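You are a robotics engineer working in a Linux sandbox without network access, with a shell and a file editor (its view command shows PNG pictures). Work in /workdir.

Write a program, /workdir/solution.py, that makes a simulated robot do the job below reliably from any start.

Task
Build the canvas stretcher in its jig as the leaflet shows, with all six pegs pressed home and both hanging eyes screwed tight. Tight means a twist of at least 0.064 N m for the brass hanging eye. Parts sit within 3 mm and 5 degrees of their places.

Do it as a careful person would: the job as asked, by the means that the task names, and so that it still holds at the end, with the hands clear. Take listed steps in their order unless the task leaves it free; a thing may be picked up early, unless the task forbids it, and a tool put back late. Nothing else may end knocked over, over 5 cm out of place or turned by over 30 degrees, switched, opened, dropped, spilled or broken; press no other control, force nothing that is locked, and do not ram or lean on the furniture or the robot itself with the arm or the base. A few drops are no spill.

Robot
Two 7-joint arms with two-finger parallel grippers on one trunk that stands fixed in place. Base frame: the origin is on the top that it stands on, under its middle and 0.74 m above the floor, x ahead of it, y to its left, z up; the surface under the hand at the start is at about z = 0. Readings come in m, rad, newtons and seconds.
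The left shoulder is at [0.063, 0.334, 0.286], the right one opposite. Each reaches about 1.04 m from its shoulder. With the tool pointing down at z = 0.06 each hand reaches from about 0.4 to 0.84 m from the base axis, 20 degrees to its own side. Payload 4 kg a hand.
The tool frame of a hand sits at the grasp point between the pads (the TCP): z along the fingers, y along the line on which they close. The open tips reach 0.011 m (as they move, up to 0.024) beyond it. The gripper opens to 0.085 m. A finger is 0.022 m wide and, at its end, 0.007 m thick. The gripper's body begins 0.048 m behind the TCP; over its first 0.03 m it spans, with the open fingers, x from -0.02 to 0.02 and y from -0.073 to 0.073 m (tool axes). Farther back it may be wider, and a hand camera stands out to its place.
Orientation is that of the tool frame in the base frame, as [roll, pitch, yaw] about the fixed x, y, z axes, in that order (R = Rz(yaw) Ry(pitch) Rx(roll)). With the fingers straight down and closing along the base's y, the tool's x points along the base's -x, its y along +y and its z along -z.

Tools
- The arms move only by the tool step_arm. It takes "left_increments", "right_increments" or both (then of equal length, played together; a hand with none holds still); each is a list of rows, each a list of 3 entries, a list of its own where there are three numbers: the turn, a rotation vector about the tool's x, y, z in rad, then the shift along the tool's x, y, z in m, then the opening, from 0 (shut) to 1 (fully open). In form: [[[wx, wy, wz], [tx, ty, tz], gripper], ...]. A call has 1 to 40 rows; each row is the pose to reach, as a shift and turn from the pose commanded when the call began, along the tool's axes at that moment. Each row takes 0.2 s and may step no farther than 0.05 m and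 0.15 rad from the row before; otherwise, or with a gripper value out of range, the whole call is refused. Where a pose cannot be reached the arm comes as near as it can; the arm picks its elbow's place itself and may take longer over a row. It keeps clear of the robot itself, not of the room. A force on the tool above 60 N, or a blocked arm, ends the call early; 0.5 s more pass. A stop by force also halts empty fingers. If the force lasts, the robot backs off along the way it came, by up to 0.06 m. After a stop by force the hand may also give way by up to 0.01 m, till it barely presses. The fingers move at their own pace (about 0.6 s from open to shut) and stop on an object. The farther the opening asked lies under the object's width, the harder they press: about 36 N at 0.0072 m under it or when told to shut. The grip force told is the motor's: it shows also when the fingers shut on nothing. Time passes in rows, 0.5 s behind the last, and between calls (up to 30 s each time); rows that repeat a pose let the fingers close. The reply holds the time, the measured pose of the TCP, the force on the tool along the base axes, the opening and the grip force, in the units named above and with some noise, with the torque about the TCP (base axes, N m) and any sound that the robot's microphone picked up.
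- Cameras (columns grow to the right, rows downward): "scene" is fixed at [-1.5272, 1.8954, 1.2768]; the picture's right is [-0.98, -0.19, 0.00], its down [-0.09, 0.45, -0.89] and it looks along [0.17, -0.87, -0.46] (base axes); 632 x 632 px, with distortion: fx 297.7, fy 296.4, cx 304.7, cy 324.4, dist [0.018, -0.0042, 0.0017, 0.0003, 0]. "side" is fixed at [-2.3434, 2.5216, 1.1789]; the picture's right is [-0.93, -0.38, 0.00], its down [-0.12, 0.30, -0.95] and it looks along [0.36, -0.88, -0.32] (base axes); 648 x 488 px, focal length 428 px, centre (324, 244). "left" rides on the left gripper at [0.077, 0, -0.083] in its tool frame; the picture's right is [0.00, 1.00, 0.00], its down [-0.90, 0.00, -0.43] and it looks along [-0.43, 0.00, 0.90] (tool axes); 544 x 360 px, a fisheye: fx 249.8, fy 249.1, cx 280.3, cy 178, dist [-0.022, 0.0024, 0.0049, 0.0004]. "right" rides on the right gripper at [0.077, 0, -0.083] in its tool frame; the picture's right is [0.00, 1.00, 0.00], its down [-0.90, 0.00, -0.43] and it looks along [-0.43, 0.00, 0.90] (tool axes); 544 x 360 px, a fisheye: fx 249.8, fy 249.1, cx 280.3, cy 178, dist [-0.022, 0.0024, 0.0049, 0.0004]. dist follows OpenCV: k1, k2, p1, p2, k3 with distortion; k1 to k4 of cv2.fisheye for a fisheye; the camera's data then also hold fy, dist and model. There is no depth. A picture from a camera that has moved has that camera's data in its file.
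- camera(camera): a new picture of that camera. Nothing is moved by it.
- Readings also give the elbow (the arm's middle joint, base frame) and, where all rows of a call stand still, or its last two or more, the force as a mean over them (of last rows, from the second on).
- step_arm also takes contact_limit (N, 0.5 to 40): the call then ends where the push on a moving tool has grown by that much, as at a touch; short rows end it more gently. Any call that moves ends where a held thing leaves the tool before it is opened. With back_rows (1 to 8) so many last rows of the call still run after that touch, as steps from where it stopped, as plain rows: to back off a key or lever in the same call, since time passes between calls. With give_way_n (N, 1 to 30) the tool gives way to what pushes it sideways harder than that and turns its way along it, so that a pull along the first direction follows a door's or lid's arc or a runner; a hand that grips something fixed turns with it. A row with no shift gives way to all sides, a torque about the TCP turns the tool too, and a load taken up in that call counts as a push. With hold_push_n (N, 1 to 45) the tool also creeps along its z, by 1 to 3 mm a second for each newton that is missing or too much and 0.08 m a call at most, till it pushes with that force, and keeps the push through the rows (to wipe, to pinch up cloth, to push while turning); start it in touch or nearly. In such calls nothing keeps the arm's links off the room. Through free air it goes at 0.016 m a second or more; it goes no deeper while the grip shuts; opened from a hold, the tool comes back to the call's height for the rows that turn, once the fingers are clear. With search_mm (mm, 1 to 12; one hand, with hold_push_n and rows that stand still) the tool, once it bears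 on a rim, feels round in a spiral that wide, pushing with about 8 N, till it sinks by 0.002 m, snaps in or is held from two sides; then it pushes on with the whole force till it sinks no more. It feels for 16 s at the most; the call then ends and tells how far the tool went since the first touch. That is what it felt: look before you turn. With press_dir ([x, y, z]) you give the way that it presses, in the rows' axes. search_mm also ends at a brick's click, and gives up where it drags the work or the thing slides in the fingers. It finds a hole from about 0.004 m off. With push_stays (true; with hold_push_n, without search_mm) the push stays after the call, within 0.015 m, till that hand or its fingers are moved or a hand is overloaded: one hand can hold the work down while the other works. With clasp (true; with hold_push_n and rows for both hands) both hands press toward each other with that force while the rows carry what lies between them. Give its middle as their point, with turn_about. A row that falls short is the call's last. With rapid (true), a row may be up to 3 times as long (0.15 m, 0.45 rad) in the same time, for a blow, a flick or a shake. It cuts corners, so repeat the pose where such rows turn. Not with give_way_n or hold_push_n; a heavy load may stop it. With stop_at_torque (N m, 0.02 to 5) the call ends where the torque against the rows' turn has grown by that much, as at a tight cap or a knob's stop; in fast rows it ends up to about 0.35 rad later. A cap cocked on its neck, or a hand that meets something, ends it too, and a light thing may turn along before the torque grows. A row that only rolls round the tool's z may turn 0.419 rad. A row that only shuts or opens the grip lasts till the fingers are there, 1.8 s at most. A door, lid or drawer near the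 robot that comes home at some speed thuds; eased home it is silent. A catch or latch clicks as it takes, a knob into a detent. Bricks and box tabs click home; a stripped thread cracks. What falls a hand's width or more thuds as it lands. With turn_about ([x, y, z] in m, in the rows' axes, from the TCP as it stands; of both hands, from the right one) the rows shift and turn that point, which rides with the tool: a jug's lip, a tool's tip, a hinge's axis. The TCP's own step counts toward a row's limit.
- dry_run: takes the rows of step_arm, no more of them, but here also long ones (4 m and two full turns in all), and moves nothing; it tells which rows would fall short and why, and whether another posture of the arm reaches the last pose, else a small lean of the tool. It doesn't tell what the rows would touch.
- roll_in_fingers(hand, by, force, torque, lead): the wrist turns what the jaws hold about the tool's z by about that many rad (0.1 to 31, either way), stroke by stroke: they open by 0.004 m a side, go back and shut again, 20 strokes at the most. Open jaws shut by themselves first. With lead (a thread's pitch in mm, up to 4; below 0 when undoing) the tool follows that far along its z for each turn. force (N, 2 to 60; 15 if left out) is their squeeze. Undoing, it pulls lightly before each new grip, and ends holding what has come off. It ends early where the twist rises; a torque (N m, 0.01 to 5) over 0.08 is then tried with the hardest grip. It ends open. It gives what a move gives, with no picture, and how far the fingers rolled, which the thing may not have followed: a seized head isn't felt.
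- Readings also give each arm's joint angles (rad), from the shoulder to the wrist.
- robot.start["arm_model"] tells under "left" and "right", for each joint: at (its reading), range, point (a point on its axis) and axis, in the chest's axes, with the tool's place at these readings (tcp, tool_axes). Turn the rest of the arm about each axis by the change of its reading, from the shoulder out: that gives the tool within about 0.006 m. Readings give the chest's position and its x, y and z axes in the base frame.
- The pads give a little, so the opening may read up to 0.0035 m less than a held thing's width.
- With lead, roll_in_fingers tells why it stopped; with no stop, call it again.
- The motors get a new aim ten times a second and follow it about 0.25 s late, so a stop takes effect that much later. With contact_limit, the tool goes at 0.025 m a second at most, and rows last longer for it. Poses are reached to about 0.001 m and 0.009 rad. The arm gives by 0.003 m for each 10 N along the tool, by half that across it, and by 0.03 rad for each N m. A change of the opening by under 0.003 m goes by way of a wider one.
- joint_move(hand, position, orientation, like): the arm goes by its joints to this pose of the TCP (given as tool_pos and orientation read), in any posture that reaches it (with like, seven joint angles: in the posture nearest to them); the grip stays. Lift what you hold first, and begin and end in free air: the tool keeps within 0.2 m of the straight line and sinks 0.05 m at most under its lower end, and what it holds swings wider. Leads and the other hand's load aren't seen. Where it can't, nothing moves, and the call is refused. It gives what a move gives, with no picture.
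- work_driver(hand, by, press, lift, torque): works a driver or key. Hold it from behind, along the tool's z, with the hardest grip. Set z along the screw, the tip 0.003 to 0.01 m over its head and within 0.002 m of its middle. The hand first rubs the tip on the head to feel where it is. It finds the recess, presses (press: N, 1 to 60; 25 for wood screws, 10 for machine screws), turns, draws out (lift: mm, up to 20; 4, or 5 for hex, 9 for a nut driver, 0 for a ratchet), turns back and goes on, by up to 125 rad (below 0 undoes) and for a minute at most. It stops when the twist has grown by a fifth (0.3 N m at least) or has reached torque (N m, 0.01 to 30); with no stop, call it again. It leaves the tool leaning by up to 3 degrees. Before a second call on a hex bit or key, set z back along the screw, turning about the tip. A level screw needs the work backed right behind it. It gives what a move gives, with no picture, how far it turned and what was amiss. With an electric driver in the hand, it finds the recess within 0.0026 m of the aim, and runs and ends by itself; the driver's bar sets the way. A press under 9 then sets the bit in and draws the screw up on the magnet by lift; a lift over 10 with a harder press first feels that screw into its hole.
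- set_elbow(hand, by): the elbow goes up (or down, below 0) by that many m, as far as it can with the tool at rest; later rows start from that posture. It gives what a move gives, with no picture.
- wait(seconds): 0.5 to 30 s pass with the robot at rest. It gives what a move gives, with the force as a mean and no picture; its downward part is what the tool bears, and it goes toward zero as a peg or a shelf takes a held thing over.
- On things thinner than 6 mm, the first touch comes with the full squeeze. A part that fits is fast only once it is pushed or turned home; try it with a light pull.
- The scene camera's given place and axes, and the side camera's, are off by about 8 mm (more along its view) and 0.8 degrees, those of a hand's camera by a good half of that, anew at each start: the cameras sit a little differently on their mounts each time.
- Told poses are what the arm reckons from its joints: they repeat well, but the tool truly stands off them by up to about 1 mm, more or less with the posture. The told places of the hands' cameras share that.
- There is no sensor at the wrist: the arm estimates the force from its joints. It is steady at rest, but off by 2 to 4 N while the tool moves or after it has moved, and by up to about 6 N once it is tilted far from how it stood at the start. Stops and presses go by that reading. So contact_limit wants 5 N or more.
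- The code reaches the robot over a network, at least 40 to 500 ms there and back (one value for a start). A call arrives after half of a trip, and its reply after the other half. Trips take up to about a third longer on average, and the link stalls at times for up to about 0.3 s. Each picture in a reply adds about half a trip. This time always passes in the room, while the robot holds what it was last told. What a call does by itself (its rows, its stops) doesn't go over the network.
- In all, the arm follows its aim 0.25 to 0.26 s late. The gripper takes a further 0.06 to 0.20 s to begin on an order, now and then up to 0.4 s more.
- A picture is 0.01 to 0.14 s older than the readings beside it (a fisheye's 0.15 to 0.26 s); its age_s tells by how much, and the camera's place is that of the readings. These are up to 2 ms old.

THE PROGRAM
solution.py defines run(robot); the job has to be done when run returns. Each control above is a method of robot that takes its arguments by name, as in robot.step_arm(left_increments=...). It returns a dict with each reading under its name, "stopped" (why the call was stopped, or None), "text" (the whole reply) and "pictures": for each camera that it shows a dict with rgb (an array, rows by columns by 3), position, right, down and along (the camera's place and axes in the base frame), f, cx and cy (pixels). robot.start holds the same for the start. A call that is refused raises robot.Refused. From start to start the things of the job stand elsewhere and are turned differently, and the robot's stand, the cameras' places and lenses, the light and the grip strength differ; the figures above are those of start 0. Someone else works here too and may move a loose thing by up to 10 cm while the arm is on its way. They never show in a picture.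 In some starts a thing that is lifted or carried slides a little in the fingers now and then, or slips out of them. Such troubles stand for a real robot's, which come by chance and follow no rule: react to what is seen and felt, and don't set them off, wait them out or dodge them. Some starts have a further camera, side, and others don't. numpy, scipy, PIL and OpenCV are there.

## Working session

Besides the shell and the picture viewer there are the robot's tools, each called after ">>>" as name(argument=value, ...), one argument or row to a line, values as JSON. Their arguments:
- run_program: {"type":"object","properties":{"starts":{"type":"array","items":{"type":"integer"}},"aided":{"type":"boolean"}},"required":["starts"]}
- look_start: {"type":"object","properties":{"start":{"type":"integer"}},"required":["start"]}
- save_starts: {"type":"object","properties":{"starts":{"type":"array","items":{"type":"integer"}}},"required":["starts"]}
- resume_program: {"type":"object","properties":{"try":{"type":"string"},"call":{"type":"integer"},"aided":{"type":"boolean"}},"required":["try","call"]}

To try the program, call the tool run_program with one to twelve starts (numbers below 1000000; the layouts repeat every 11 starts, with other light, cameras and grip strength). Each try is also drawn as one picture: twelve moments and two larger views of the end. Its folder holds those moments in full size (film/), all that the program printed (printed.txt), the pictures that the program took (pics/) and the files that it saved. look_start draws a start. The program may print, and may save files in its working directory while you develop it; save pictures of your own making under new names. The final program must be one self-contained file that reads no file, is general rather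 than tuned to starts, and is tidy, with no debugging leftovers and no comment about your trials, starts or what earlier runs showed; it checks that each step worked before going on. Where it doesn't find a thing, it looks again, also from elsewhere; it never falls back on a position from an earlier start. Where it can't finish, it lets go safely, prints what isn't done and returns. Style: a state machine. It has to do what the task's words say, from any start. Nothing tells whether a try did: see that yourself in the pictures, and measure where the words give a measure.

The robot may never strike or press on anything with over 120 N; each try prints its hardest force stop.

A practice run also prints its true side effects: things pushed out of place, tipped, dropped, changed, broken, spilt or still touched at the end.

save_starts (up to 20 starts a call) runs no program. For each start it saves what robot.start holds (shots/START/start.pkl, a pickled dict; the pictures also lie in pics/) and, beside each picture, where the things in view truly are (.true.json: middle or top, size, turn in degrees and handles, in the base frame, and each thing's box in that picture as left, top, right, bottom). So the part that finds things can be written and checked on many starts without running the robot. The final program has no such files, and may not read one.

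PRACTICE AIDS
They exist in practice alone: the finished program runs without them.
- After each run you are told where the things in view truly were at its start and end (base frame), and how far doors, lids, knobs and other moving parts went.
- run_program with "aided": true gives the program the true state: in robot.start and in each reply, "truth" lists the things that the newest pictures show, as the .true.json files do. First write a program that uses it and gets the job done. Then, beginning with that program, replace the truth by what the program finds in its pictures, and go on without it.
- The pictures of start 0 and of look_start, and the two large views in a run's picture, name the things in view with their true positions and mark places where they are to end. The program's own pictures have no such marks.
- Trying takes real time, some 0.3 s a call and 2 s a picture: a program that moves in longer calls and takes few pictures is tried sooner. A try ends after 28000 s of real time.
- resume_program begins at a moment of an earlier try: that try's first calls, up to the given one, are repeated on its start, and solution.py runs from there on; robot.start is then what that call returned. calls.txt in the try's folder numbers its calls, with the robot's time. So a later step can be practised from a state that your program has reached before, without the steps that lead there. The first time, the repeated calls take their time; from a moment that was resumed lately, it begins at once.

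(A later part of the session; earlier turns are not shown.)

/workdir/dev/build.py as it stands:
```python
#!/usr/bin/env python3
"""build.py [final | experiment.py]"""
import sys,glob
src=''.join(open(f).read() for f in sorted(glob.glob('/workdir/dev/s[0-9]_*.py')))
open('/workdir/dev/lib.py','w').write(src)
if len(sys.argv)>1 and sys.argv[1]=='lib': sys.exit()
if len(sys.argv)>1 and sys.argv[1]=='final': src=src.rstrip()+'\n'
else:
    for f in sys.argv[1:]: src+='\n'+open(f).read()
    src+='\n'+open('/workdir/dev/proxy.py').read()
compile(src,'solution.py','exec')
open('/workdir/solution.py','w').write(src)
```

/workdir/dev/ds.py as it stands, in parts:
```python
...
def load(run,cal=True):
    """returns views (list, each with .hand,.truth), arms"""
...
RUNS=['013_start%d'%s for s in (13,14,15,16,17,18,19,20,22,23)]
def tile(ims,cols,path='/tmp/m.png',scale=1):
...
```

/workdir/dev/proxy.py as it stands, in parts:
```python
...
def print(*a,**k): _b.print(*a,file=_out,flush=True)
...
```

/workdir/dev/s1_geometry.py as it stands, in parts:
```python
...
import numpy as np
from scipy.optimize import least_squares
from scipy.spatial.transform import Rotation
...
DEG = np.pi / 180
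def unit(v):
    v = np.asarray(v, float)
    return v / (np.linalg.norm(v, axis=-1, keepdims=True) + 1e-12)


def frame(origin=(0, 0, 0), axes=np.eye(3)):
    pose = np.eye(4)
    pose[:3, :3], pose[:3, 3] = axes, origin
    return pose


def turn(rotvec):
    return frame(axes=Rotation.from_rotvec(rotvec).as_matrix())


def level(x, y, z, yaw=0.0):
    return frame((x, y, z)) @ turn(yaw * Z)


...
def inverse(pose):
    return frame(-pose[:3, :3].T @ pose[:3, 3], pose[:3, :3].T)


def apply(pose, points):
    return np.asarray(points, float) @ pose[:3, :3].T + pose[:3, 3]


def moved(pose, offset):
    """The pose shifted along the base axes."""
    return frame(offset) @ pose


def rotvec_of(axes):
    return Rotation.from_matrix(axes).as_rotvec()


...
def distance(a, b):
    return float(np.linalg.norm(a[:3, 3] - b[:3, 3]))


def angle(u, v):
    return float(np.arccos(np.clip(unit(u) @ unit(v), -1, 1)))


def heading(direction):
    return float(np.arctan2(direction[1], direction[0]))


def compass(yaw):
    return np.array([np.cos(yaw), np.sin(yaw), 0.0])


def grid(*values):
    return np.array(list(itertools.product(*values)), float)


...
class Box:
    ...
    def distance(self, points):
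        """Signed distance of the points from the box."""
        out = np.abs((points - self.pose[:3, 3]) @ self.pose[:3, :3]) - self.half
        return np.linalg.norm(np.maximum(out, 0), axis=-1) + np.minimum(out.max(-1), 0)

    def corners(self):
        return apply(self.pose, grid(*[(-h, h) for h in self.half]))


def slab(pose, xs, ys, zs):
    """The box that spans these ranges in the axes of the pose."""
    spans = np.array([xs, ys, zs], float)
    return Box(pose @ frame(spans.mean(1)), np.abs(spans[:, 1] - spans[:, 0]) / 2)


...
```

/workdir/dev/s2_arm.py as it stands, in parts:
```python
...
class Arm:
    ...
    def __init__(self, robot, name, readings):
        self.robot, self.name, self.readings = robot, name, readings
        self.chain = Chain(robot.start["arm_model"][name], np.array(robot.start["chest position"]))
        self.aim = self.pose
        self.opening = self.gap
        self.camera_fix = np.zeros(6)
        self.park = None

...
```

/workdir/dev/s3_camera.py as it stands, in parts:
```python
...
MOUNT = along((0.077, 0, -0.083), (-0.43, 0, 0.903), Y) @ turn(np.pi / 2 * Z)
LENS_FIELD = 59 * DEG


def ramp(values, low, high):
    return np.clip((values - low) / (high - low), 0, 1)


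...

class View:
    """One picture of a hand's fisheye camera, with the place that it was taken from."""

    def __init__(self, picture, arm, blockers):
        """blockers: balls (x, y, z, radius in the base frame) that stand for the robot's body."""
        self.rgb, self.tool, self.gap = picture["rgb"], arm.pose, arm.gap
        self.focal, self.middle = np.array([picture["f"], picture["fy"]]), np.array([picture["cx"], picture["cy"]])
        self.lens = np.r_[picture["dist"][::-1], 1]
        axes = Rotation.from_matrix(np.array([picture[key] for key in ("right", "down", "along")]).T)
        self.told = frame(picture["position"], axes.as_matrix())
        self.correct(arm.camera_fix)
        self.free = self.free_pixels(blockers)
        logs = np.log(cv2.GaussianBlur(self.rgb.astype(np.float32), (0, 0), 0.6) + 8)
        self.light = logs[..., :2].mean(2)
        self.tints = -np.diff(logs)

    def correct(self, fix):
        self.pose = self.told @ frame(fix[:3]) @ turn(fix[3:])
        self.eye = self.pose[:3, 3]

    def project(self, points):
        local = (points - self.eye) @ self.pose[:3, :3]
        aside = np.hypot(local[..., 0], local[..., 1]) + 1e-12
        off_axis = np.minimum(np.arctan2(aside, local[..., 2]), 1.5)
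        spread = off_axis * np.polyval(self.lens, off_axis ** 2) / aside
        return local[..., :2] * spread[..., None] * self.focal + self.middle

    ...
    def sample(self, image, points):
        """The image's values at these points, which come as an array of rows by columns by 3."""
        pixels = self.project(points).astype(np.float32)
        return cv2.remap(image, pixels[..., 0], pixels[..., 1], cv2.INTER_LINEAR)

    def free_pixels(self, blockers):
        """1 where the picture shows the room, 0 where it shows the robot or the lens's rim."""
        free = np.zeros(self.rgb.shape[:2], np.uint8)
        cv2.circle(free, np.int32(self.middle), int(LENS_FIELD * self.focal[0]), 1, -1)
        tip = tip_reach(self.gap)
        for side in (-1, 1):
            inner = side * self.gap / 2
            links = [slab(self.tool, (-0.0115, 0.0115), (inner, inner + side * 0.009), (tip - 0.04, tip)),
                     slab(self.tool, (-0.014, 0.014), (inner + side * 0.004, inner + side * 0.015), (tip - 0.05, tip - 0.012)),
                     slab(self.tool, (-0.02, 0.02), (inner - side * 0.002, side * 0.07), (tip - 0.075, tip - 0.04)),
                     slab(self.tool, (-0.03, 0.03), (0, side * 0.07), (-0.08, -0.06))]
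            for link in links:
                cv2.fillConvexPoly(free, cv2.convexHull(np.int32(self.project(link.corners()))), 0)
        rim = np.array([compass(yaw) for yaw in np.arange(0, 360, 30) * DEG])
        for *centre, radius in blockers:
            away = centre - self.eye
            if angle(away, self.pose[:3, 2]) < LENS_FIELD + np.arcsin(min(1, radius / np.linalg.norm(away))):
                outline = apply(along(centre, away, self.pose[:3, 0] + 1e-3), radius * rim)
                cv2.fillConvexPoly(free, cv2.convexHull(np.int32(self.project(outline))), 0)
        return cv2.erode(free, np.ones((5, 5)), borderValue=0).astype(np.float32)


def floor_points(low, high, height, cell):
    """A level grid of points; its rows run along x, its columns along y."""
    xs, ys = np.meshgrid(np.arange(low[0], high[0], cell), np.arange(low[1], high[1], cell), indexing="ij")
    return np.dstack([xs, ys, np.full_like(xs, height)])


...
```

View /tmp/m.png

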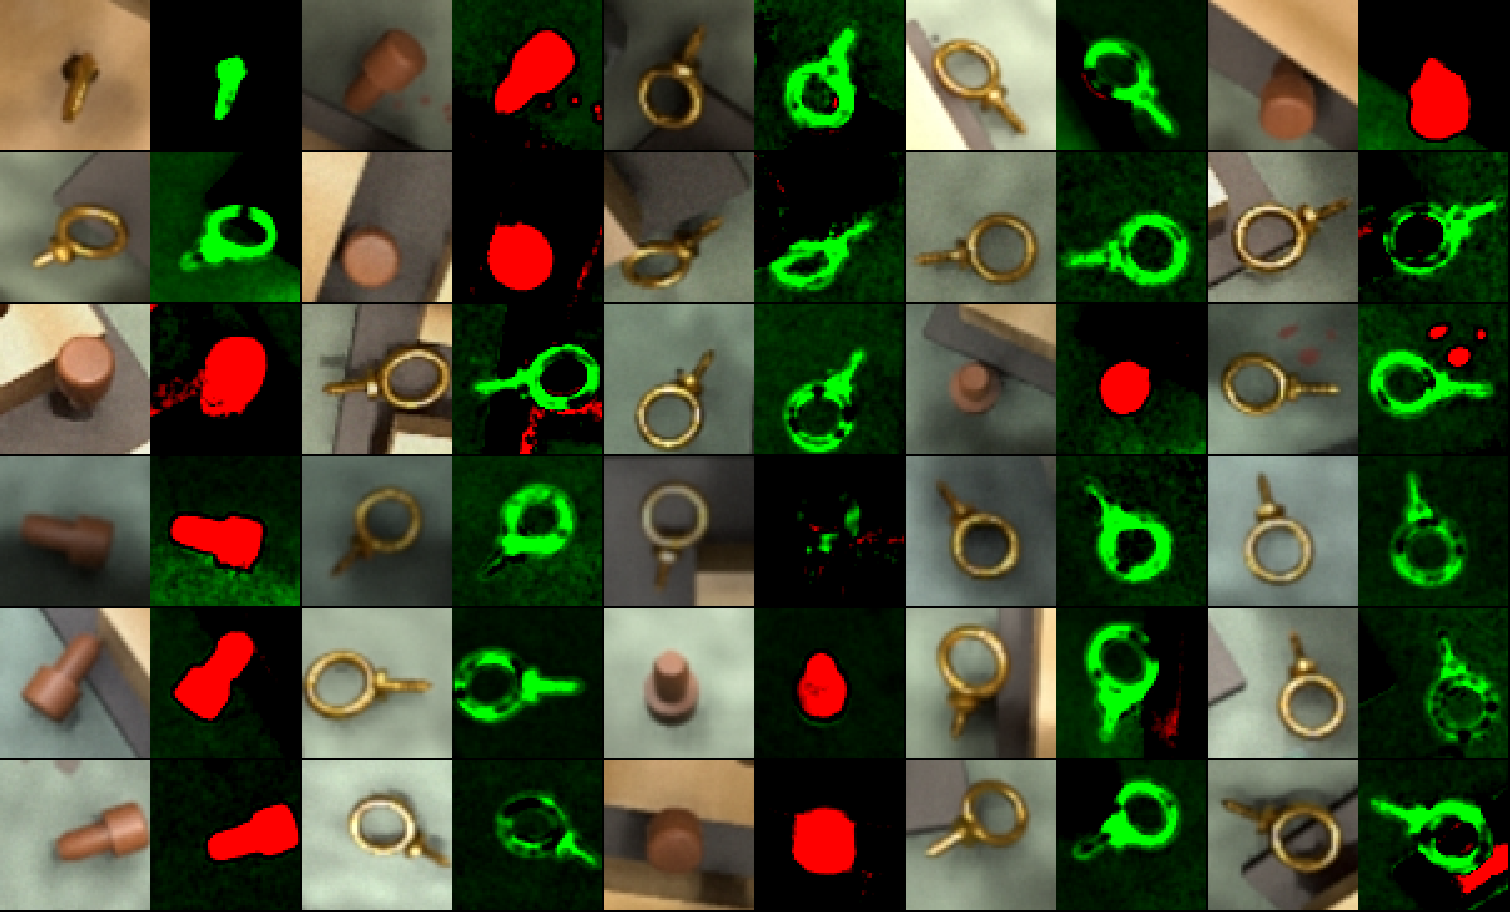

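```bash
cd /workdir; python3 - <<'EOF'
s=open('dev/s3_camera.py').read()
s=s.replace("""        self.light = logs[..., :2].mean(2)
        self.tints = -np.diff(logs)
""","""        self.light = logs[..., :2].mean(2)
        if arm.cast is None:
            arm.cast = colour_cast(-np.diff(logs)[self.free > 0])
        self.maps = material_maps(self.light, -np.diff(logs) - arm.cast)
""")
s=s.replace('''class View:
''','''def colour_cast(tints):
    """The tint that grey has in a camera's pictures, told by the green bench top."""
    green = tints[:, 1] - 3 * tints[:, 0]
    bench = np.median(tints[green > np.percentile(green, 85)], 0)
    for _ in range(5):
        bench = np.median(tints[np.linalg.norm(tints - bench, axis=1) < 0.05], 0)
    return bench - np.float32(BENCH_TINT)


def material_maps(light, tints):
    """How much each pixel looks like each material. Tints are log(red / green), log(green / blue)."""
    red, yellow = tints[..., 0], tints[..., 1]
    peg = ramp(np.minimum(red - 0.6 * yellow - 0.11, red - 0.2), -0.04, 0.04)
    glare = ramp(light, 5.45, 5.53)
    grey = ramp(np.hypot(red, yellow - 0.02), 0.11, 0.06)
    gold = cv2.GaussianBlur(yellow + 0.3 * red, (0, 0), 0.6)
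    return {"wood": np.maximum(ramp(np.minimum(red + 0.02, yellow - 0.16), -0.02, 0.03) * (1 - peg), glare),
            "plate": grey * (1 - glare), "paper": np.maximum(grey * ramp(light, 4.9, 5.2), glare),
            "bright": np.exp(light - 5), "green": -5 * red, "peg": peg, "gold": gold}


class View:
''')
s=s.replace("LENS_FIELD = 59 * DEG\n","LENS_FIELD = 59 * DEG\nBENCH_TINT = (-0.06, 0.13)\n")
s=s.replace('''    def free_pixels(self''','''    def slopes(self, pose, points):
        """Pixels of points that are given in the pose's axes, and how a small shift and turn of the pose moves them."""
        nudges = np.concatenate([np.broadcast_to(np.eye(3), (len(points), 3, 3)), np.cross(np.eye(3), points[:, None])], 1)
        pixels = self.project(apply(pose, points))
        return pixels, (self.project(apply(pose, points[:, None] + 1e-5 * nudges)) - pixels[:, None]) / 1e-5

    def shows(self, points, boxes=()):
        """Which of the points are in the picture, with neither the robot nor a box in front of them."""
        seen = self.sample(self.free, points[None])[0] > 0.99
        for box in boxes:
            seen &= ~box.hides(self.eye, points)
        return seen

    def free_pixels(self''')
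open('dev/s3_camera.py','w').write(s)
s=open('dev/s1_geometry.py').read()
s=s.replace('''    def corners(self):''','''    def hides(self, eye, points):
        """Which of the sight lines from the eye to the points pass through the box."""
        start, half = (eye - self.pose[:3, 3]) @ self.pose[:3, :3], np.array(self.half) - 0.001
        way = (points - eye) @ self.pose[:3, :3] + 1e-12
        shares = np.sort([(-half - start) / way, (half - start) / way], 0)
        enter, leave = shares[0].max(-1), shares[1].min(-1)
        return (enter < leave) & (enter < 1) & (leave > 0)

    def corners(self):''')
open('dev/s1_geometry.py','w').write(s)
s=open('dev/s2_arm.py').read()
s=s.replace("        self.camera_fix = np.zeros(6)\n","        self.camera_fix, self.cast = np.zeros(6), None\n")
open('dev/s2_arm.py','w').write(s)
EOF
cat > dev/s4_shapes.py <<'EOF'

# ------------------------------------------------------------------------------------- the parts

BAR_HEIGHT, PLATE_TOP, FENCE_TOP = 0.018, 0.017, 0.025
FRAME_TOP = PLATE_TOP + BAR_HEIGHT
SPAN_X, SPAN_Y = 0.0985, 0.1365
HOLE_RADIUS, PILOT_RADIUS = 0.005, 0.002


def edge(start, end, height, drop=0.0):
    """Samples of a level edge whose face lies on its left: rows of point, outward direction, and
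    how far the wall below the edge drops if that wall has the face's colour."""
    start, end = np.array([*start, height]), np.array([*end, height])
    count = int(np.linalg.norm(end - start) / 0.009) + 2
    shares = (np.arange(count) + 1) / (count + 1)
    return np.c_[start + np.outer(shares, end - start), np.tile([*np.cross(unit(end - start), Z), drop], (count, 1))]


def rectangle(xs, ys, height, drop=0.0):
    corners = [(xs[0], ys[0]), (xs[1], ys[0]), (xs[1], ys[1]), (xs[0], ys[1])]
    return np.vstack([edge(corners[i - 1], corners[i], height, drop) for i in range(4)])


def rim(x, y, height, radius):
    ring = np.array([compass(yaw) for yaw in np.arange(0, 360, 22.5) * DEG])
    return np.c_[[x, y, height] + radius * ring, -ring, np.zeros(len(ring))]


def framed(xs, ys, band):
    """A pattern for the coarse search: the material inside the rectangle, none in a band round it."""
    return [(*xs, *ys, 1.0), (xs[0] - band, xs[0], *ys, -0.15), (xs[1], xs[1] + band, *ys, -0.15),
            (*xs, ys[0] - band, ys[0], -0.3), (*xs, ys[1], ys[1] + band, -0.3)]


@dataclass(eq=False)
class Kind:
    """The shape of a thing in its own axes."""
    name: str
    material: str
    solids: list = field(default_factory=list)      # x, y and z ranges of the boxes that hold it
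    pattern: list = None                            # x range, y range and weight of patches, from above
    outline: np.ndarray = None                      # samples of its edges
    balls: np.ndarray = None                        # balls that fill a small part; its tip is the origin

    @property
    def size(self):
        return np.ptp(self.solids[0], axis=1)


def bar_kind(name, length, width, holes, notches=()):
    x, y = length / 2, width / 2
    stops = [-x, *notches, x]
    heights = itertools.cycle([BAR_HEIGHT / 2, BAR_HEIGHT] if notches else [BAR_HEIGHT])
    spans = list(zip(stops, stops[1:], heights))
    edges = [edge((a, -y), (b, -y), z) for a, b, z in spans] + [edge((b, y), (a, y), z) for a, b, z in spans]
    edges += [edge((x, -y), (x, y), spans[0][2]), edge((-x, y), (-x, -y), spans[0][2])]
    edges += [rim(at, 0, spans[0][2], radius) for at, radius in holes]
    return Kind(name, "wood", [((-x, x), (-y, y), (0, BAR_HEIGHT))], framed((-x, x), (-y, y), 0.009), np.vstack(edges))


def jig_kind():
    fences = [((0.1153, 0.1288), (0.104, 0.1669)), ((0.06, 0.1288), (0.1534, 0.1669)), ((0.07, 0.0817), (0.0706, 0.095))]
    drop = FENCE_TOP - PLATE_TOP
    corner = [(0.1288, 0.104), (0.1153, 0.104), (0.1153, 0.1534), (0.06, 0.1534), (0.06, 0.1669)]
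    quarter = np.vstack([rectangle(*fences[2], FENCE_TOP, drop)]
                        + [edge(b, a, FENCE_TOP, drop) for a, b in zip(corner, corner[1:])])
    signs = grid((-1, 1), (-1, 1))
    solids = [((-0.132, 0.132), (-0.17, 0.17), (0, PLATE_TOP))]
    solids += [(sx * np.array(xs), sy * np.array(ys), (0, FENCE_TOP)) for sx, sy in signs for xs, ys in fences]
    return Kind("jig", "plate", solids, framed((-0.126, 0.126), (-0.164, 0.164), 0.02),
                np.vstack([quarter * [sx, sy, 1, sx, sy, 1, 1] for sx, sy in signs]))


def peg_board_kind():
    block, top = ((-0.1, 0.1), (-0.05, 0.05)), 0.026
    holes = [rim(x, y, top, 0.0025 if x > 0.05 else 0.0055) for x in (-0.085, -0.035, 0.015, 0.085) for y in (-0.025, 0.025)]
    return Kind("peg board", "wood", [(*block, (0, top)), ((-0.13, 0.13), (-0.06, 0.19), (0, 0.006))],
                framed(*block, 0.012), np.vstack([rectangle(*block, top), *holes]))


def ring_of_balls(radius, height, ball, count):
    return [(*(radius * compass(yaw))[:2], height, ball) for yaw in np.arange(count) * 2 * np.pi / count]


def peg_kind():
    balls = [(0, 0, z, 0.00475) for z in np.arange(0.006, 0.018, 0.0028)] + ring_of_balls(0.0018, 0.0022, 0.0022, 6)
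    for z, ball in ((0.018, 0.002), (0.0208, 0.003), (0.0237, 0.003), (0.0265, 0.002)):
        balls += ring_of_balls(0.008 - ball, z, ball, 14)
    return Kind("peg", "peg", [((-0.008, 0.008), (-0.008, 0.008), (0, 0.0285))], balls=np.array(balls + [(0, 0, 0.0223, 0.0062)]))


def eye_kind():
    balls = [(0, 0, z, 0.0018) for z in np.arange(0.0018, 0.017, 0.0018)] + ring_of_balls(0.0035, 0.0145, 0.0015, 10)
    balls += [(x, 0, 0.027 + y, r) for x, y, _, r in ring_of_balls(0.0093, 0, 0.0017, 32)]
    return Kind("eye", "brass", [((-0.011, 0.011), (-0.003, 0.003), (0, 0.038))], balls=np.array(balls))


END_HOLES = [(-SPAN_X, HOLE_RADIUS), (SPAN_X, HOLE_RADIUS)]
LONG_BAR = bar_kind("long bar", 0.305, 0.032, [(x, HOLE_RADIUS) for x in (-SPAN_Y, 0, SPAN_Y)], (-0.1205, -0.012, 0.012, 0.1205))
SHORT_BAR = bar_kind("short bar", 0.229, 0.032, END_HOLES + [(0, PILOT_RADIUS)])
BRACE = bar_kind("brace", 0.229, 0.024, END_HOLES)
JIG, PEG_BOARD, PEG, EYE = jig_kind(), peg_board_kind(), peg_kind(), eye_kind()
LEAFLET = Kind("leaflet", "paper", pattern=[(0, 0.03, -0.21, 0.21, 1), (-0.025, 0, -0.21, 0.21, -0.6),
                                            (0, 0.03, -0.24, -0.21, -0.2), (0, 0.03, 0.21, 0.24, -0.2)])


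@dataclass(eq=False)
class Thing:
    kind: Kind
    pose: np.ndarray
    quality: float = 1.0

    @property
    def boxes(self):
        return [slab(self.pose, *spans) for spans in self.kind.solids]

    @property
    def centre(self):
        return apply(self.pose, np.mean(self.kind.solids[0], 1))

EOF
cat > dev/s5_finders.py <<'EOF'

# ------------------------------------------------------------------------------------- finding things

CELL = 0.003
BENCH = ((-0.03, -0.69), (0.75, 0.58))
FREE = np.full(6, 3.0) * [10, 10, 10, 1, 1, 1]
ON_BENCH = np.array([30, 30, 3e3, 1e3, 1e3, 3])


def mosaic(views, material, height, covered=()):
    """The bench from above: how much the views agree that this material is at this height."""
    points = floor_points(*BENCH, height, CELL)
    total = weights = 0
    for view in views:
        weight = view.sample(view.free, points) * ramp(unit(view.eye - points)[..., 2], 0.45, 0.9) ** 2
        total, weights = total + weight * view.sample(view.maps[material], points), weights + weight
    shares = total / (weights + 0.002)
    for box in covered:
        shares[box.distance(points) < 0.003] = 0
    return np.float32(shares)


def peaks(scores, spacing, least, count):
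    """The cells of the highest local maxima."""
    cells = np.argwhere((scores == maximum_filter(scores, spacing)) & (scores > least))
    return cells[np.argsort(-scores[tuple(cells.T)])[:count]]


def rough_places(shares, kind, yaws, count, least=0.45):
    """Where the kind's pattern fits the mosaic best: level poses on the bench."""
    reach = int(np.linalg.norm(np.abs(kind.pattern)[:, :4].reshape(-1, 2, 2).max(2), axis=1).max() / CELL) + 1
    around = floor_points([-reach * CELL] * 2, [(reach + 0.5) * CELL] * 2, 0, CELL)
    scores = []
    for yaw in yaws:
        x, y, _ = (around @ turn(yaw * Z)[:3, :3]).transpose(2, 0, 1)
        patches = [(ramp(np.minimum.reduce([x - x0, x1 - x, y - y0, y1 - y]), -CELL / 2, CELL / 2), weight)
                   for x0, x1, y0, y1, weight in kind.pattern]
        kernel = sum(weight * patch / patch.sum() for patch, weight in patches)
        scores.append(cv2.filter2D(shares, -1, np.float32(kernel), borderType=cv2.BORDER_CONSTANT))
    turns = np.argmax(scores, 0)
    return [level(*(BENCH[0] + CELL * cell), 0, yaws[turns[tuple(cell)]])
            for cell in peaks(np.max(scores, 0), 9, least, count)]


def improve(pose, start, slopes, misses, stiffness):
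    """One least squares step of the pose; springs along its own axes hold it to the start pose."""
    back = inverse(pose) @ start
    slopes = np.vstack([*slopes, np.diag(stiffness)])
    misses = np.concatenate([*misses, stiffness * np.r_[back[:3, 3], rotvec_of(back[:3, :3])]])
    step = np.linalg.lstsq(slopes, misses, rcond=None)[0]
    step /= max(1, np.linalg.norm(step[:3]) / 0.005, np.linalg.norm(step[3:]) / 0.25)
    return pose @ frame(step[:3]) @ turn(step[3:])


def edge_misses(view, outline, pose, shade, reach, boxes):
    """For the edge samples that the view shows: their index, how many pixels off the picture has
    the edge, the slopes of that, and how clear the edge is."""
    points, outward = outline[:, :3].copy(), outline[:, 3:6]
    sight = unit(apply(inverse(pose), view.eye) - points)
    points[:, 2] -= outline[:, 6] * ((sight * outward).sum(1) > 0)
    index = np.flatnonzero((sight[:, 2] > 0.45) & view.shows(apply(pose, points + 0.002 * outward), boxes)
                           & view.shows(apply(pose, points - 0.002 * outward)))
    if not len(index):
        return index, np.zeros(0), np.zeros((0, 6)), np.zeros(0)
    points, outward = points[index], outward[index]
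    pixels, slopes = view.slopes(pose, points)
    tangent = unit(np.einsum("ni,nij->nj", np.cross(Z, outward), slopes[:, :3]))
    normal = tangent[:, ::-1] * [1, -1]
    scale = np.einsum("ni,nij,nj->n", outward, slopes[:, :3], normal)
    normal *= np.sign(scale)[:, None]
    span = max(2.0, reach * np.median(np.abs(scale)))
    steps = np.arange(-np.ceil(span) - 1, np.ceil(span) + 1.1, 0.25)
    across = np.float32(pixels[:, None] + steps[:, None] * normal[:, None])
    profile = gaussian_filter1d(cv2.remap(view.maps[shade], across[..., 0], across[..., 1], cv2.INTER_LINEAR), 3, 1)
    fall, steps = profile[:, :-8] - profile[:, 8:], steps[4:-4]
    best = (fall * np.exp(-0.5 * (steps / span) ** 2)).argmax(1)
    near = np.maximum(fall - 0.6 * fall[np.arange(len(fall)), best, None], 0) * (np.abs(steps - steps[best, None]) < 1.6)
    misses = near @ steps / (near.sum(1) + 1e-9)
    return index, misses, np.einsum("nij,nj->ni", slopes, normal), ramp(fall[np.arange(len(fall)), best], 0.02, 0.12)


def fit_edges(views, outline, start, stiffness, shade="bright", reach=0.006, boxes=()):
    """The pose near the start at which the outline lies on the edges in the views, and for each
    sample the share of the views showing it that agree (NaN if none shows it)."""
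    pose = start
    for reach in reach * np.array([1, 1, 0.7, 0.5, 0.3, 0.2, 0.2]):
        found = [edge_misses(view, outline, pose, shade, reach, boxes) for view in views]
        index, misses, slopes, clear = (np.concatenate(column) for column in zip(*found))
        weights = np.sqrt(clear / (1 + (misses / max(0.6, 500 * reach)) ** 2))
        pose = improve(pose, start, [slopes * weights[:, None]], [misses * weights], stiffness)
    agree = np.bincount(index, (np.abs(misses) < 1.2) & (clear > 0.3), len(outline))
    shown = np.bincount(index, minlength=len(outline))
    return pose, np.where(shown, agree / np.maximum(shown, 1), np.nan)


def fit_thing(views, kind, start, stiffness=FREE, least_shown=0.5, **options):
    """The thing as fitted to the views; its quality is the share of its outline that they confirm."""
    shade = "green" if kind is JIG else "bright"
    pose, agreement = fit_edges(views, kind.outline, start, stiffness, shade, **options)
    return Thing(kind, pose, np.nansum(agreement) / max(np.isfinite(agreement).sum(), least_shown * len(agreement)))


def best_of(things, least):
    best = max(things, key=lambda thing: thing.quality, default=None)
    return best if best and best.quality >= least else None


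def find_leaflet(views):
    """The middle of the leaflet's lower edge, x toward the wall."""
    places = rough_places(mosaic(views, "paper", 0.003), LEAFLET, np.arange(-20, 21, 2) * DEG, 3, 0.35)
    return max(places, key=lambda pose: pose[0, 3], default=None)


def find_jig(views):
    places = rough_places(mosaic(views, "plate", PLATE_TOP), JIG, np.arange(-44, 45, 2) * DEG, 3, 0.3)
    return best_of([fit_thing(views, JIG, pose, ON_BENCH, reach=0.008) for pose in places], 0.5)


def find_peg_board(views, covered):
    places = rough_places(mosaic(views, "wood", 0.026, covered), PEG_BOARD, np.arange(-90, 90, 2) * DEG, 2)
    return best_of([fit_thing(views, PEG_BOARD, pose @ turn(half * Z), ON_BENCH) for pose in places for half in (0, np.pi)], 0.6)


def overlap(a, b):
    spine = apply(a.pose, grid(np.linspace(-0.4, 0.4, 9) * a.kind.size[0], [0], [BAR_HEIGHT / 2]))
    return (b.boxes[0].distance(spine) < 0.004).mean() > 0.4


def find_bars(views, covered, kinds):
    shares = mosaic(views, "wood", 0.016, covered)
    fits = [fit_thing(views, kind, moved(pose, 0.004 * Z), FREE * [1, 1, 1, 30, 1, 1], least_shown=0.8)
            for kind in kinds for pose in rough_places(shares, kind, np.arange(-90, 90, 2) * DEG, 6)]
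    bars = []
    for fit in sorted(fits, key=lambda fit: -fit.quality):
        if fit.quality > 0.6 and not any(overlap(fit, bar) for bar in bars):
            bars.append(fit)
    return bars

EOF
sed -i 's/^from scipy.optimize import least_squares/from scipy.ndimage import gaussian_filter1d, maximum_filter\nfrom scipy.optimize import least_squares/' dev/s1_geometry.py
cat >> dev/ds.py <<'EOF'
def truths(V):
    T=[]
    for v in V:
        for t in v.truth or []:
            if 'yaw' in t and not any(t['name']==u['name'] and np.linalg.norm(np.subtract(t['centre'],u['centre']))<0.02 for u in T): T.append(t)
    return T
def err(thing,T,name):
    c=thing.centre; t=min([t for t in T if name in t['name']],key=lambda t:np.linalg.norm(c-t['centre']))
    dy=(np.degrees(heading(thing.pose[:3,0]))-t['yaw']+45)%90-45
    return '%s q%.2f d%s yaw%.1f tilt%.1f/%d'%(thing.kind.name,thing.quality,((c-t['centre'])*1e3).round(1),dy,np.degrees(angle(thing.pose[:3,2],Z)),t['tilt'])
def draw(v,things,scale=1):
    im=cv2.resize(v.rgb,None,fx=scale,fy=scale,interpolation=cv2.INTER_CUBIC)
    for t in things:
        P=t.kind.outline[:,:3] if t.kind.outline is not None else t.kind.balls[:,:3]
        for u in (v.project(apply(t.pose,P))+0.5)*scale-0.5: cv2.circle(im,np.int32(u*16),8,(255,0,255) if t.kind.outline is not None else (0,0,255),-1,shift=4)
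    return im
EOF
cat > /tmp/t4.py <<'EOF'
from ds import *
ims=[]
for run in RUNS:
    V,arms=load(run); S=V[:14]; T=truths(S); t0=time.time()
    for v in S[:2]: v.correct(np.zeros(6))
    lf0=find_leaflet(S[:2])
    for v in S[:2]: v.correct(arms[v.hand].camera_fix)
    lf=find_leaflet(S); t=[t for t in T if 'leaflet' in t['name']][0]
    print(run,'leaflet',[None if l is None else ((l[:2,3]-t['centre'][:2]+[0.0965,0])*1e3).round() for l in (lf0,lf)],round(time.time()-t0,1))
    for h in('left','right'):
        j=find_jig([v for v in S if v.hand==h]); print('  ',h,j and err(j,T,'jig'),round(time.time()-t0,1))
    cov=[slab(lf,(0,.3),(-.22,.22),(0,.3))]
    pb=find_peg_board(S,cov); print('  ',pb and (pb.quality.round(2),apply(pb.pose,[0,0.065,0]).round(4),np.degrees(heading(pb.pose[:3,0])).round(1)),round(time.time()-t0,1))
    B=find_bars(S,cov+(pb.boxes[:1] if pb else []),[LONG_BAR,SHORT_BAR,BRACE])
    if run in RUNS[:3] or len(B)!=5:
      for b in B: print('  ',err(b,T,b.kind.name[:5]))
    print('   bars',len(B),np.round([b.quality for b in B],2),round(time.time()-t0,1))
    if run==RUNS[0]: ims=[draw(S[i],B+[j]+([pb] if pb else []),1.4) for i in (2,4,8,11)]
tile(ims,2)
EOF
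dev/py /tmp/t4.py
```

```text
013_start13 leaflet [array([-3., 15.]), array([0., 6.])] 0.5
   left jig q0.98 d[ 0.9 -0.6 -3.8] yaw-0.1 tilt0.0/0 0.9
   right None 1.3
   None 2.2
   long bar q0.99 d[ 1.  -0.4  0.1] yaw0.4 tilt0.5/0
   brace q0.99 d[ 1.2 -1.1  0. ] yaw0.4 tilt0.3/0
   long bar q0.99 d[ 0.9 -0.2  0.4] yaw-0.4 tilt0.0/0
   short bar q0.98 d[-1.3 -0.2 -0.2] yaw0.1 tilt0.2/0
   bars 4 [0.99 0.99 0.99 0.98] 4.6Traceback (most recent call last):
  File "/tmp/t4.py", line 18, in <module>
    if run==RUNS[0]: ims=[draw(S[i],B+[j]+([pb] if pb else []),1.4) for i in (2,4,8,11)]
                          ~~~~^^^^^^^^^^^^^^^^^^^^^^^^^^^^^^^^^^^^^
  File "/workdir/dev/ds.py", line 48, in draw
    P=t.kind.outline[:,:3] if t.kind.outline is not None else t.kind.balls[:,:3]
                              ^^^^^^
AttributeError: 'NoneType' object has no attribute 'kind'
```

View /tmp/m.png

```text
The path /tmp/m.png does not exist. Please provide a valid path.
```

```bash
cd /workdir; cat > /tmp/t5.py <<'EOF'
from ds import *
V,arms=load(RUNS[0]); S=V[:14]
R=[v for v in S if v.hand=='right']
ims=[mosaic(S,'wood',0.016),mosaic(R,'plate',0.017),mosaic(S,'paper',0.003)]
pl=rough_places(mosaic(S,'wood',0.026),PEG_BOARD,np.arange(-90,90,2)*DEG,4,0.1); print([(p[:2,3].round(3),round(heading(p[:3,0]),2)) for p in pl])
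th=[fit_thing(S,PEG_BOARD,level(0.353,-0.45,0,k),ON_BENCH) for k in (0,np.pi)]; print([(t.quality,t.pose[:3,3].round(4)) for t in th])
ims+=[draw(S[8],th[:1],1.)[:267,60:490]]
tile(ims,2,scale=1.6)
EOF
dev/py /tmp/t5.py
```

```text
[(array([ 0.33, -0.45]), 0.0), (array([ 0.354, -0.45 ]), 0.0), (array([0.402, 0.216]), 0.07), (array([0.369, 0.213]), 0.07)]
[(np.float64(0.37854785478547853), array([ 3.513e-01, -4.501e-01,  1.000e-04])), (np.float64(0.35602310231023104), array([ 3.519e-01, -4.501e-01,  1.000e-04]))]
```

View /tmp/m.png

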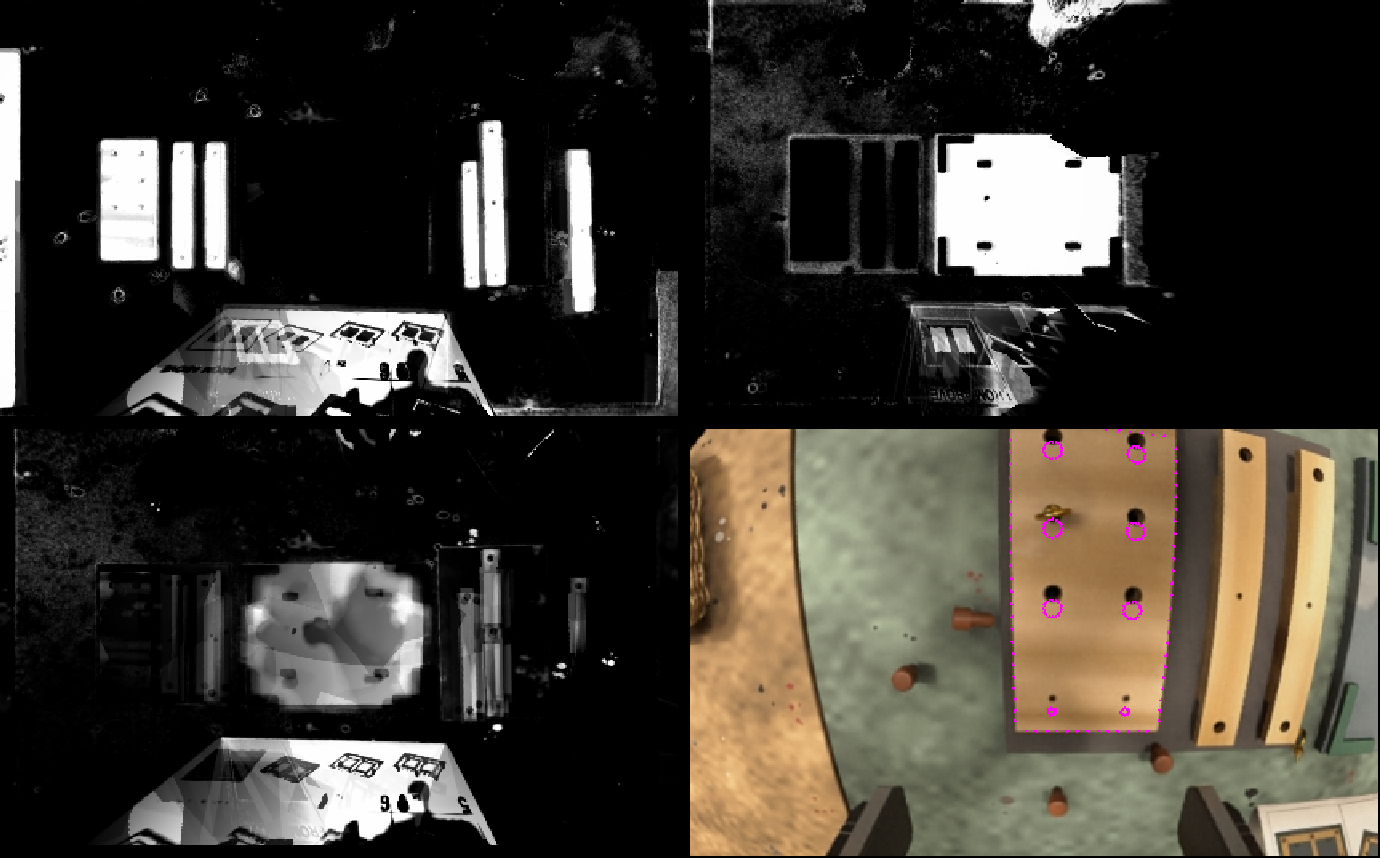

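```bash
cd /workdir; cat > /tmp/t5.py <<'EOF'
from ds import *
for run,cx in ((RUNS[0],0.353),(RUNS[2],0.353),(RUNS[8],0.303)):
    V,arms=load(run); R=[v for v in V if v.hand=='right' and not v.start]
    B=level(cx,-0.385,0); XY=np.array([3,3,1e5,1e5,1e5,1e5])
    def m(o,shade='bright',reach=0.012):
        p,a=fit_edges(R,o,B,XY,shade,reach=reach); return (inverse(B)@p)[:2,3].round(4),np.nanmean(a).round(2)
    print('block far',m(edge((0.1,-.11),(0.1,-.02),.026)),'near',m(edge((-0.115,-.02),(-0.115,-.11),.026)),'y-',m(edge((-0.1,-.115),(0.09,-.115),.026)),'y+',m(edge((0.09,-.015),(-0.1,-.015),.026)))
    print('holes',[m(rim(x,y,.026,r),reach=0.003) for x,y,r in((-.093,-.09,.0055),(-.043,-.04,.0055),(.007,-.04,.0055),(.077,-.04,.0025),(.077,-.09,.0025))])
    for v in R: v.maps['ng']=-v.maps['green']
    print('board',m(edge((0.13,-.12),(0.13,.12),.006,.006),'ng'),m(edge((-0.13,.12),(-0.13,-.12),.006,.006),'ng'),m(edge((-0.12,-.125),(0.12,-.125),.006,.006),'ng'),m(edge((0.12,.125),(-0.12,.125),.006,.006),'ng'))
    S=[v for v in V[:14] if v.hand=='right']
    pl=rough_places(mosaic(S,"plate", PLATE_TOP), JIG, np.arange(-44, 45, 2) * DEG, 3, 0.3); print([(p[:2,3].round(3),round(heading(p[:3,0]),2)) for p in pl])
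    t=fit_thing(S,JIG,pl[0],ON_BENCH,reach=0.008); print(t.quality,t.pose[:3,3].round(4))
EOF
dev/py /tmp/t5.py 2>&1 | sed 's/array//g; s/np.float64//g'
```

```text
block far (([-0.0014, -0.    ]), (0.94)) near (([-0.0063, -0.    ]), (1.0)) y- (([-0.    ,  0.0003]), (0.97)) y+ (([-0.    ,  0.0003]), (0.96))
holes [(([-0.003 ,  0.0002]), (1.0)), (([-0.0032,  0.0001]), (1.0)), (([-0.0032,  0.0002]), (1.0)), (([-0.0035,  0.0004]), (0.98)), (([-0.0035,  0.0005]), (0.98))]
board (([-0.0027, -0.    ]), (0.81)) (([-0.0004, -0.    ]), (0.81)) (([-0.    ,  0.0013]), (0.8)) (([-0.    ,  0.0002]), (0.52))
[(([ 0.36, -0.06]), -0.17)]
0.3055128205128205 [ 3.598e-01 -5.440e-02  1.000e-04]
block far (([0.0015, 0.    ]), (0.96)) near (([-0.0042, -0.    ]), (0.98)) y- (([-0.    , -0.0008]), (0.98)) y+ (([ 0.    , -0.0005]), (0.99))
holes [(([-0.0012, -0.0006]), (1.0)), (([-0.0011, -0.0006]), (1.0)), (([-0.0009, -0.0007]), (1.0)), (([-0.0008, -0.0007]), (0.99)), (([-0.0007, -0.0007]), (1.0))]
board (([0.0004, 0.    ]), (0.84)) (([0.0016, 0.    ]), (0.76)) (([-0.    , -0.0001]), (0.56)) (([ 0., -0.]), (0.52))
[(([ 0.357, -0.069]), 0.0)]
0.9861111111111112 [ 0.3537 -0.0604  0.0006]
block far (([ 0.0008, -0.    ]), (0.98)) near (([-0.0045,  0.    ]), (0.94)) y- (([ 0.    , -0.0005]), (1.0)) y+ (([-0.    , -0.0001]), (0.93))
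holes [(([-0.0014, -0.0005]), (1.0)), (([-0.0015, -0.0002]), (0.98)), (([-0.0015, -0.0002]), (0.99)), (([-0.0014, -0.0004]), (1.0)), (([-0.0015, -0.0003]), (1.0))]
board (([-0.0006,  0.    ]), (0.82)) (([ 0.0016, -0.    ]), (0.72)) (([0.    , 0.0006]), (0.64)) (([ 0.    , -0.0012]), (0.63))
[(([ 0.309, -0.069]), 0.0)]
0.9834920634920633 [ 0.304  -0.0602  0.0006]
```

```bash
cd /workdir; python3 - <<'EOF'
s=open('dev/s4_shapes.py').read()
a=s.index('def peg_board_kind'); b=s.index('def ring_of_balls')
s=s[:a]+'''def peg_board_kind():
    block, top = ((-0.11, 0.11), (-0.05, 0.05)), 0.026
    holes = [rim(x, y, top, 0.0025 if x > 0.05 else 0.0055) for x in (-0.085, -0.035, 0.015, 0.085) for y in (-0.025, 0.025)]
    return Kind("peg board", "wood", [(*block, (0, top)), ((-0.12, 0.14), (-0.06, 0.19), (0, 0.006))],
                framed(*block, 0.012), np.vstack([rectangle(*block, top), *holes]))


'''+s[b:]
s=s.replace('''    return Kind("jig", "plate", solids, framed((-0.126, 0.126), (-0.164, 0.164), 0.02),
                np.vstack([quarter * [sx, sy, 1, sx, sy, 1, 1] for sx, sy in signs]))''','''    pattern = [(*sorted(xs), *sorted(ys), -0.04) for xs, ys, _ in solids[1:]]
    pattern += [(*patch[:4], patch[4] if patch[4] > 0 else patch[4] / 2) for patch in framed(*solids[0][:2], 0.015)]
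    return Kind("jig", "plate", solids, pattern, np.vstack([quarter * [sx, sy, 1, sx, sy, 1, 1] for sx, sy in signs]))''')
open('dev/s4_shapes.py','w').write(s)
s=open('dev/s5_finders.py').read()
s=s.replace('''    """The bench from above: how much the views agree that this material is at this height."""''','''    """The bench from above: from -0.5 to 0.5, how well the views agree that the material is at this height."""''')
s=s.replace("total + weight * view.sample(view.maps[material], points), weights","total + weight * (view.sample(view.maps[material], points) - 0.5), weights")
s=s.replace("shares[box.distance(points) < 0.003] = 0","shares[box.distance(points) < 0.003] = -0.5")
s=s.replace("np.arange(-44, 45, 2) * DEG, 3, 0.3)","HALF_TURN, 3, 0.3)").replace("np.arange(-90, 90, 2) * DEG","HALF_TURN").replace("FREE = ","HALF_TURN = np.arange(-90, 90, 2) * DEG\nFREE = ")
open('dev/s5_finders.py','w').write(s)
s=open('dev/s3_camera.py').read()
s=s.replace('''    return {"wood"''','''    thin_gold = cv2.morphologyEx(gold, cv2.MORPH_TOPHAT, cv2.getStructuringElement(cv2.MORPH_ELLIPSE, (13, 13)))
    return {"wood"''').replace('''"gold": gold}''','''
            "brass": ramp(thin_gold, 0.04, 0.24) * (1 - cv2.dilate(peg, np.ones((3, 3))))}''')
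open('dev/s3_camera.py','w').write(s)
EOF
sed -i 's/apply(pb.pose,\[0,0.065,0\])/apply(pb.pose,[0.01,0.065,0])/; s/if run in RUNS\[:3\] or/if/; /if run==RUNS\[0\]/d; /^tile/d' /tmp/t4.py; cat >> /tmp/t4.py <<'EOF'
    ims.append(np.dstack([mosaic(S,'peg',0.012)+.5,2*(mosaic(S,'brass',0.006)+.5),0*mosaic(S,'brass',0.006)])[:,:230])
tile(ims,5,scale=1.3)
EOF
dev/py /tmp/t4.py | sed 's/array//g; s/np.float64//g'
```

```text
013_start13 leaflet [([60., 48.]), ([0., 6.])] 0.5
   left jig q0.98 d[ 0.9 -0.6 -3.8] yaw-0.1 tilt0.0/0 1.4
   right jig q1.00 d[-1.1 -0.  -4.4] yaw-0.1 tilt0.1/0 2.2
   ((0.98), ([ 3.518e-01, -3.851e-01, -1.000e-04]), (-0.0)) 3.2
   bars 5 [0.99 0.99 0.99 0.98 0.97] 5.6
013_start14 leaflet [([128.,  12.]), ([56., 42.])] 0.4
   left jig q0.98 d[ 0.7 -0.5 -3.4] yaw-0.1 tilt0.0/0 1.4
   right jig q0.97 d[ 0.4 -1.5 -3.8] yaw-0.1 tilt0.1/0 2.2
   ((1.0), ([ 0.3531, -0.3867,  0.0004]), (-0.1)) 3.1
   bars 5 [1.   1.   0.98 0.98 0.97] 5.4
013_start15 leaflet [([  6., -93.]), ([ 0., -3.])] 0.5
   left jig q0.99 d[-0.6  0.2 -3.9] yaw-0.0 tilt0.0/0 1.3
   right jig q0.99 d[ 0.7 -0.4 -3.9] yaw0.1 tilt0.1/0 2.1
   ((0.99), ([ 3.538e-01, -3.854e-01,  1.000e-04]), (0.1)) 3.1
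   bars 5 [1.   1.   1.   0.98 0.98] 5.4
013_start16 leaflet [([ -0., -43.]), ([ 45., -10.])] 0.4
   left jig q1.00 d[-1.1  1.2 -3.3] yaw-0.0 tilt0.0/0 1.3
   right jig q0.99 d[ 1.  -0.4 -4.1] yaw-0.1 tilt0.1/0 2.1
   ((0.99), ([ 3.037e-01, -3.857e-01, -3.000e-04]), (0.1)) 3.1
   long bar q1.00 d[-0.8  1.2  0.8] yaw0.3 tilt0.9/0
   short bar q0.99 d[ 0.6 -0.6 -0.4] yaw0.0 tilt0.1/0
   long bar q0.97 d[-0.7  1.6  0.6] yaw-0.1 tilt1.9/3
   bars 3 [1.   0.99 0.97] 5.3
013_start17 leaflet [([94., 15.]), ([113., 153.])] 0.4
   left jig q0.96 d[-2.7  0.  -4.2] yaw-0.2 tilt0.1/0 1.3
   right jig q1.00 d[ 0.7 -0.3 -4.3] yaw0.0 tilt0.1/0 2.2
   ((0.83), ([ 3.537e-01, -3.854e-01, -1.000e-04]), (0.1)) 3.2
   bars 5 [0.99 0.98 0.95 0.91 0.91] 5.6
013_start18 leaflet [([   2., -120.]), ([ 2., -3.])] 0.5
   left jig q0.91 d[ 0.5 -4.3 -3.2] yaw-0.0 tilt0.0/0 1.3
   right jig q0.99 d[-0.1  1.3 -4. ] yaw0.0 tilt0.1/0 2.1
   ((0.77), ([ 0.3533, -0.3841,  0.0009]), (0.0)) 3.1
   long bar q0.97 d[ 0.3 -2.9  1.8] yaw-0.6 tilt0.6/0
   long bar q0.94 d[ 0.7 -2.   1.7] yaw-0.5 tilt0.3/0
   short bar q0.77 d[-0.   0.1  2.5] yaw0.9 tilt1.0/0
   short bar q0.76 d[-0.   0.5  1.3] yaw0.3 tilt0.7/0
   bars 4 [0.97 0.94 0.77 0.76] 5.4
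013_start19 leaflet [([ 45., 102.]), ([ 50., 102.])] 0.5
   left jig q0.98 d[-0.6 -0.3 -3.7] yaw-0.2 tilt0.0/0 1.3
   right jig q0.93 d[-0.9  1.3 -4.2] yaw0.1 tilt0.1/0 2.0
   ((0.97), ([ 0.3025, -0.3834, -0.    ]), (0.0)) 3.0
   short bar q0.99 d[-0.6  1.2  0.5] yaw0.1 tilt0.3/0
   long bar q0.99 d[ 0.3 -0.9  0.8] yaw-0.2 tilt0.5/0
   long bar q0.97 d[-0.4 -0.5  1.1] yaw0.3 tilt0.4/0
   brace q0.97 d[-0.5 -0.4  0.9] yaw0.3 tilt0.0/0
   bars 4 [0.99 0.99 0.97 0.97] 5.2
013_start20 leaflet [([ -1., -76.]), ([117., -25.])] 0.4
   left jig q0.99 d[-1.9 -0.2 -3.5] yaw-0.2 tilt0.0/0 1.3
   right jig q0.99 d[ 2.1 -0.1 -3.7] yaw-0.1 tilt0.1/0 2.1
   ((0.88), ([ 3.543e-01, -3.853e-01,  3.000e-04]), (-0.1)) 3.0
   long bar q1.00 d[-1.2  0.4  0.8] yaw0.2 tilt0.4/0
   brace q0.99 d[-1.4  0.7  0.6] yaw0.2 tilt0.3/0
   long bar q0.99 d[-0.6  0.3  0.9] yaw0.0 tilt1.2/2
   short bar q0.91 d[ 1.2 -0.2  0.4] yaw-0.1 tilt0.2/0
   bars 4 [1.   0.99 0.99 0.91] 5.1
013_start22 leaflet [([ 98., -18.]), ([-1.,  0.])] 0.4
   left jig q0.99 d[-1.4  0.5 -3.6] yaw-0.1 tilt0.1/0 1.2
   right jig q0.98 d[ 1.  -0.2 -3.9] yaw-0.1 tilt0.0/0 2.0
   ((0.94), ([ 3.035e-01, -3.852e-01,  1.000e-04]), (-0.0)) 2.9
   bars 5 [1.   0.99 0.98 0.95 0.94] 5.0
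013_start23 leaflet [([118., -67.]), ([ 3., -1.])] 0.4
   left jig q0.99 d[ 1.6  2.  -3.8] yaw0.2 tilt0.0/0 1.2
   right jig q0.99 d[-0.4 -0.6 -4.4] yaw0.0 tilt0.1/0 2.0
   ((0.91), ([ 0.3528, -0.386 , -0.0004]), (0.1)) 3.0
   long bar q0.99 d[0.4 2.  0.7] yaw0.6 tilt0.2/0
   brace q0.97 d[0.1 1.7 0.1] yaw-0.3 tilt0.1/0
   long bar q0.96 d[0.1 2.2 0.5] yaw0.3 tilt0.5/0
   short bar q0.96 d[-0.3 -0.8 -0.8] yaw0.1 tilt0.2/0
   bars 4 [0.99 0.97 0.96 0.96] 5.3
```

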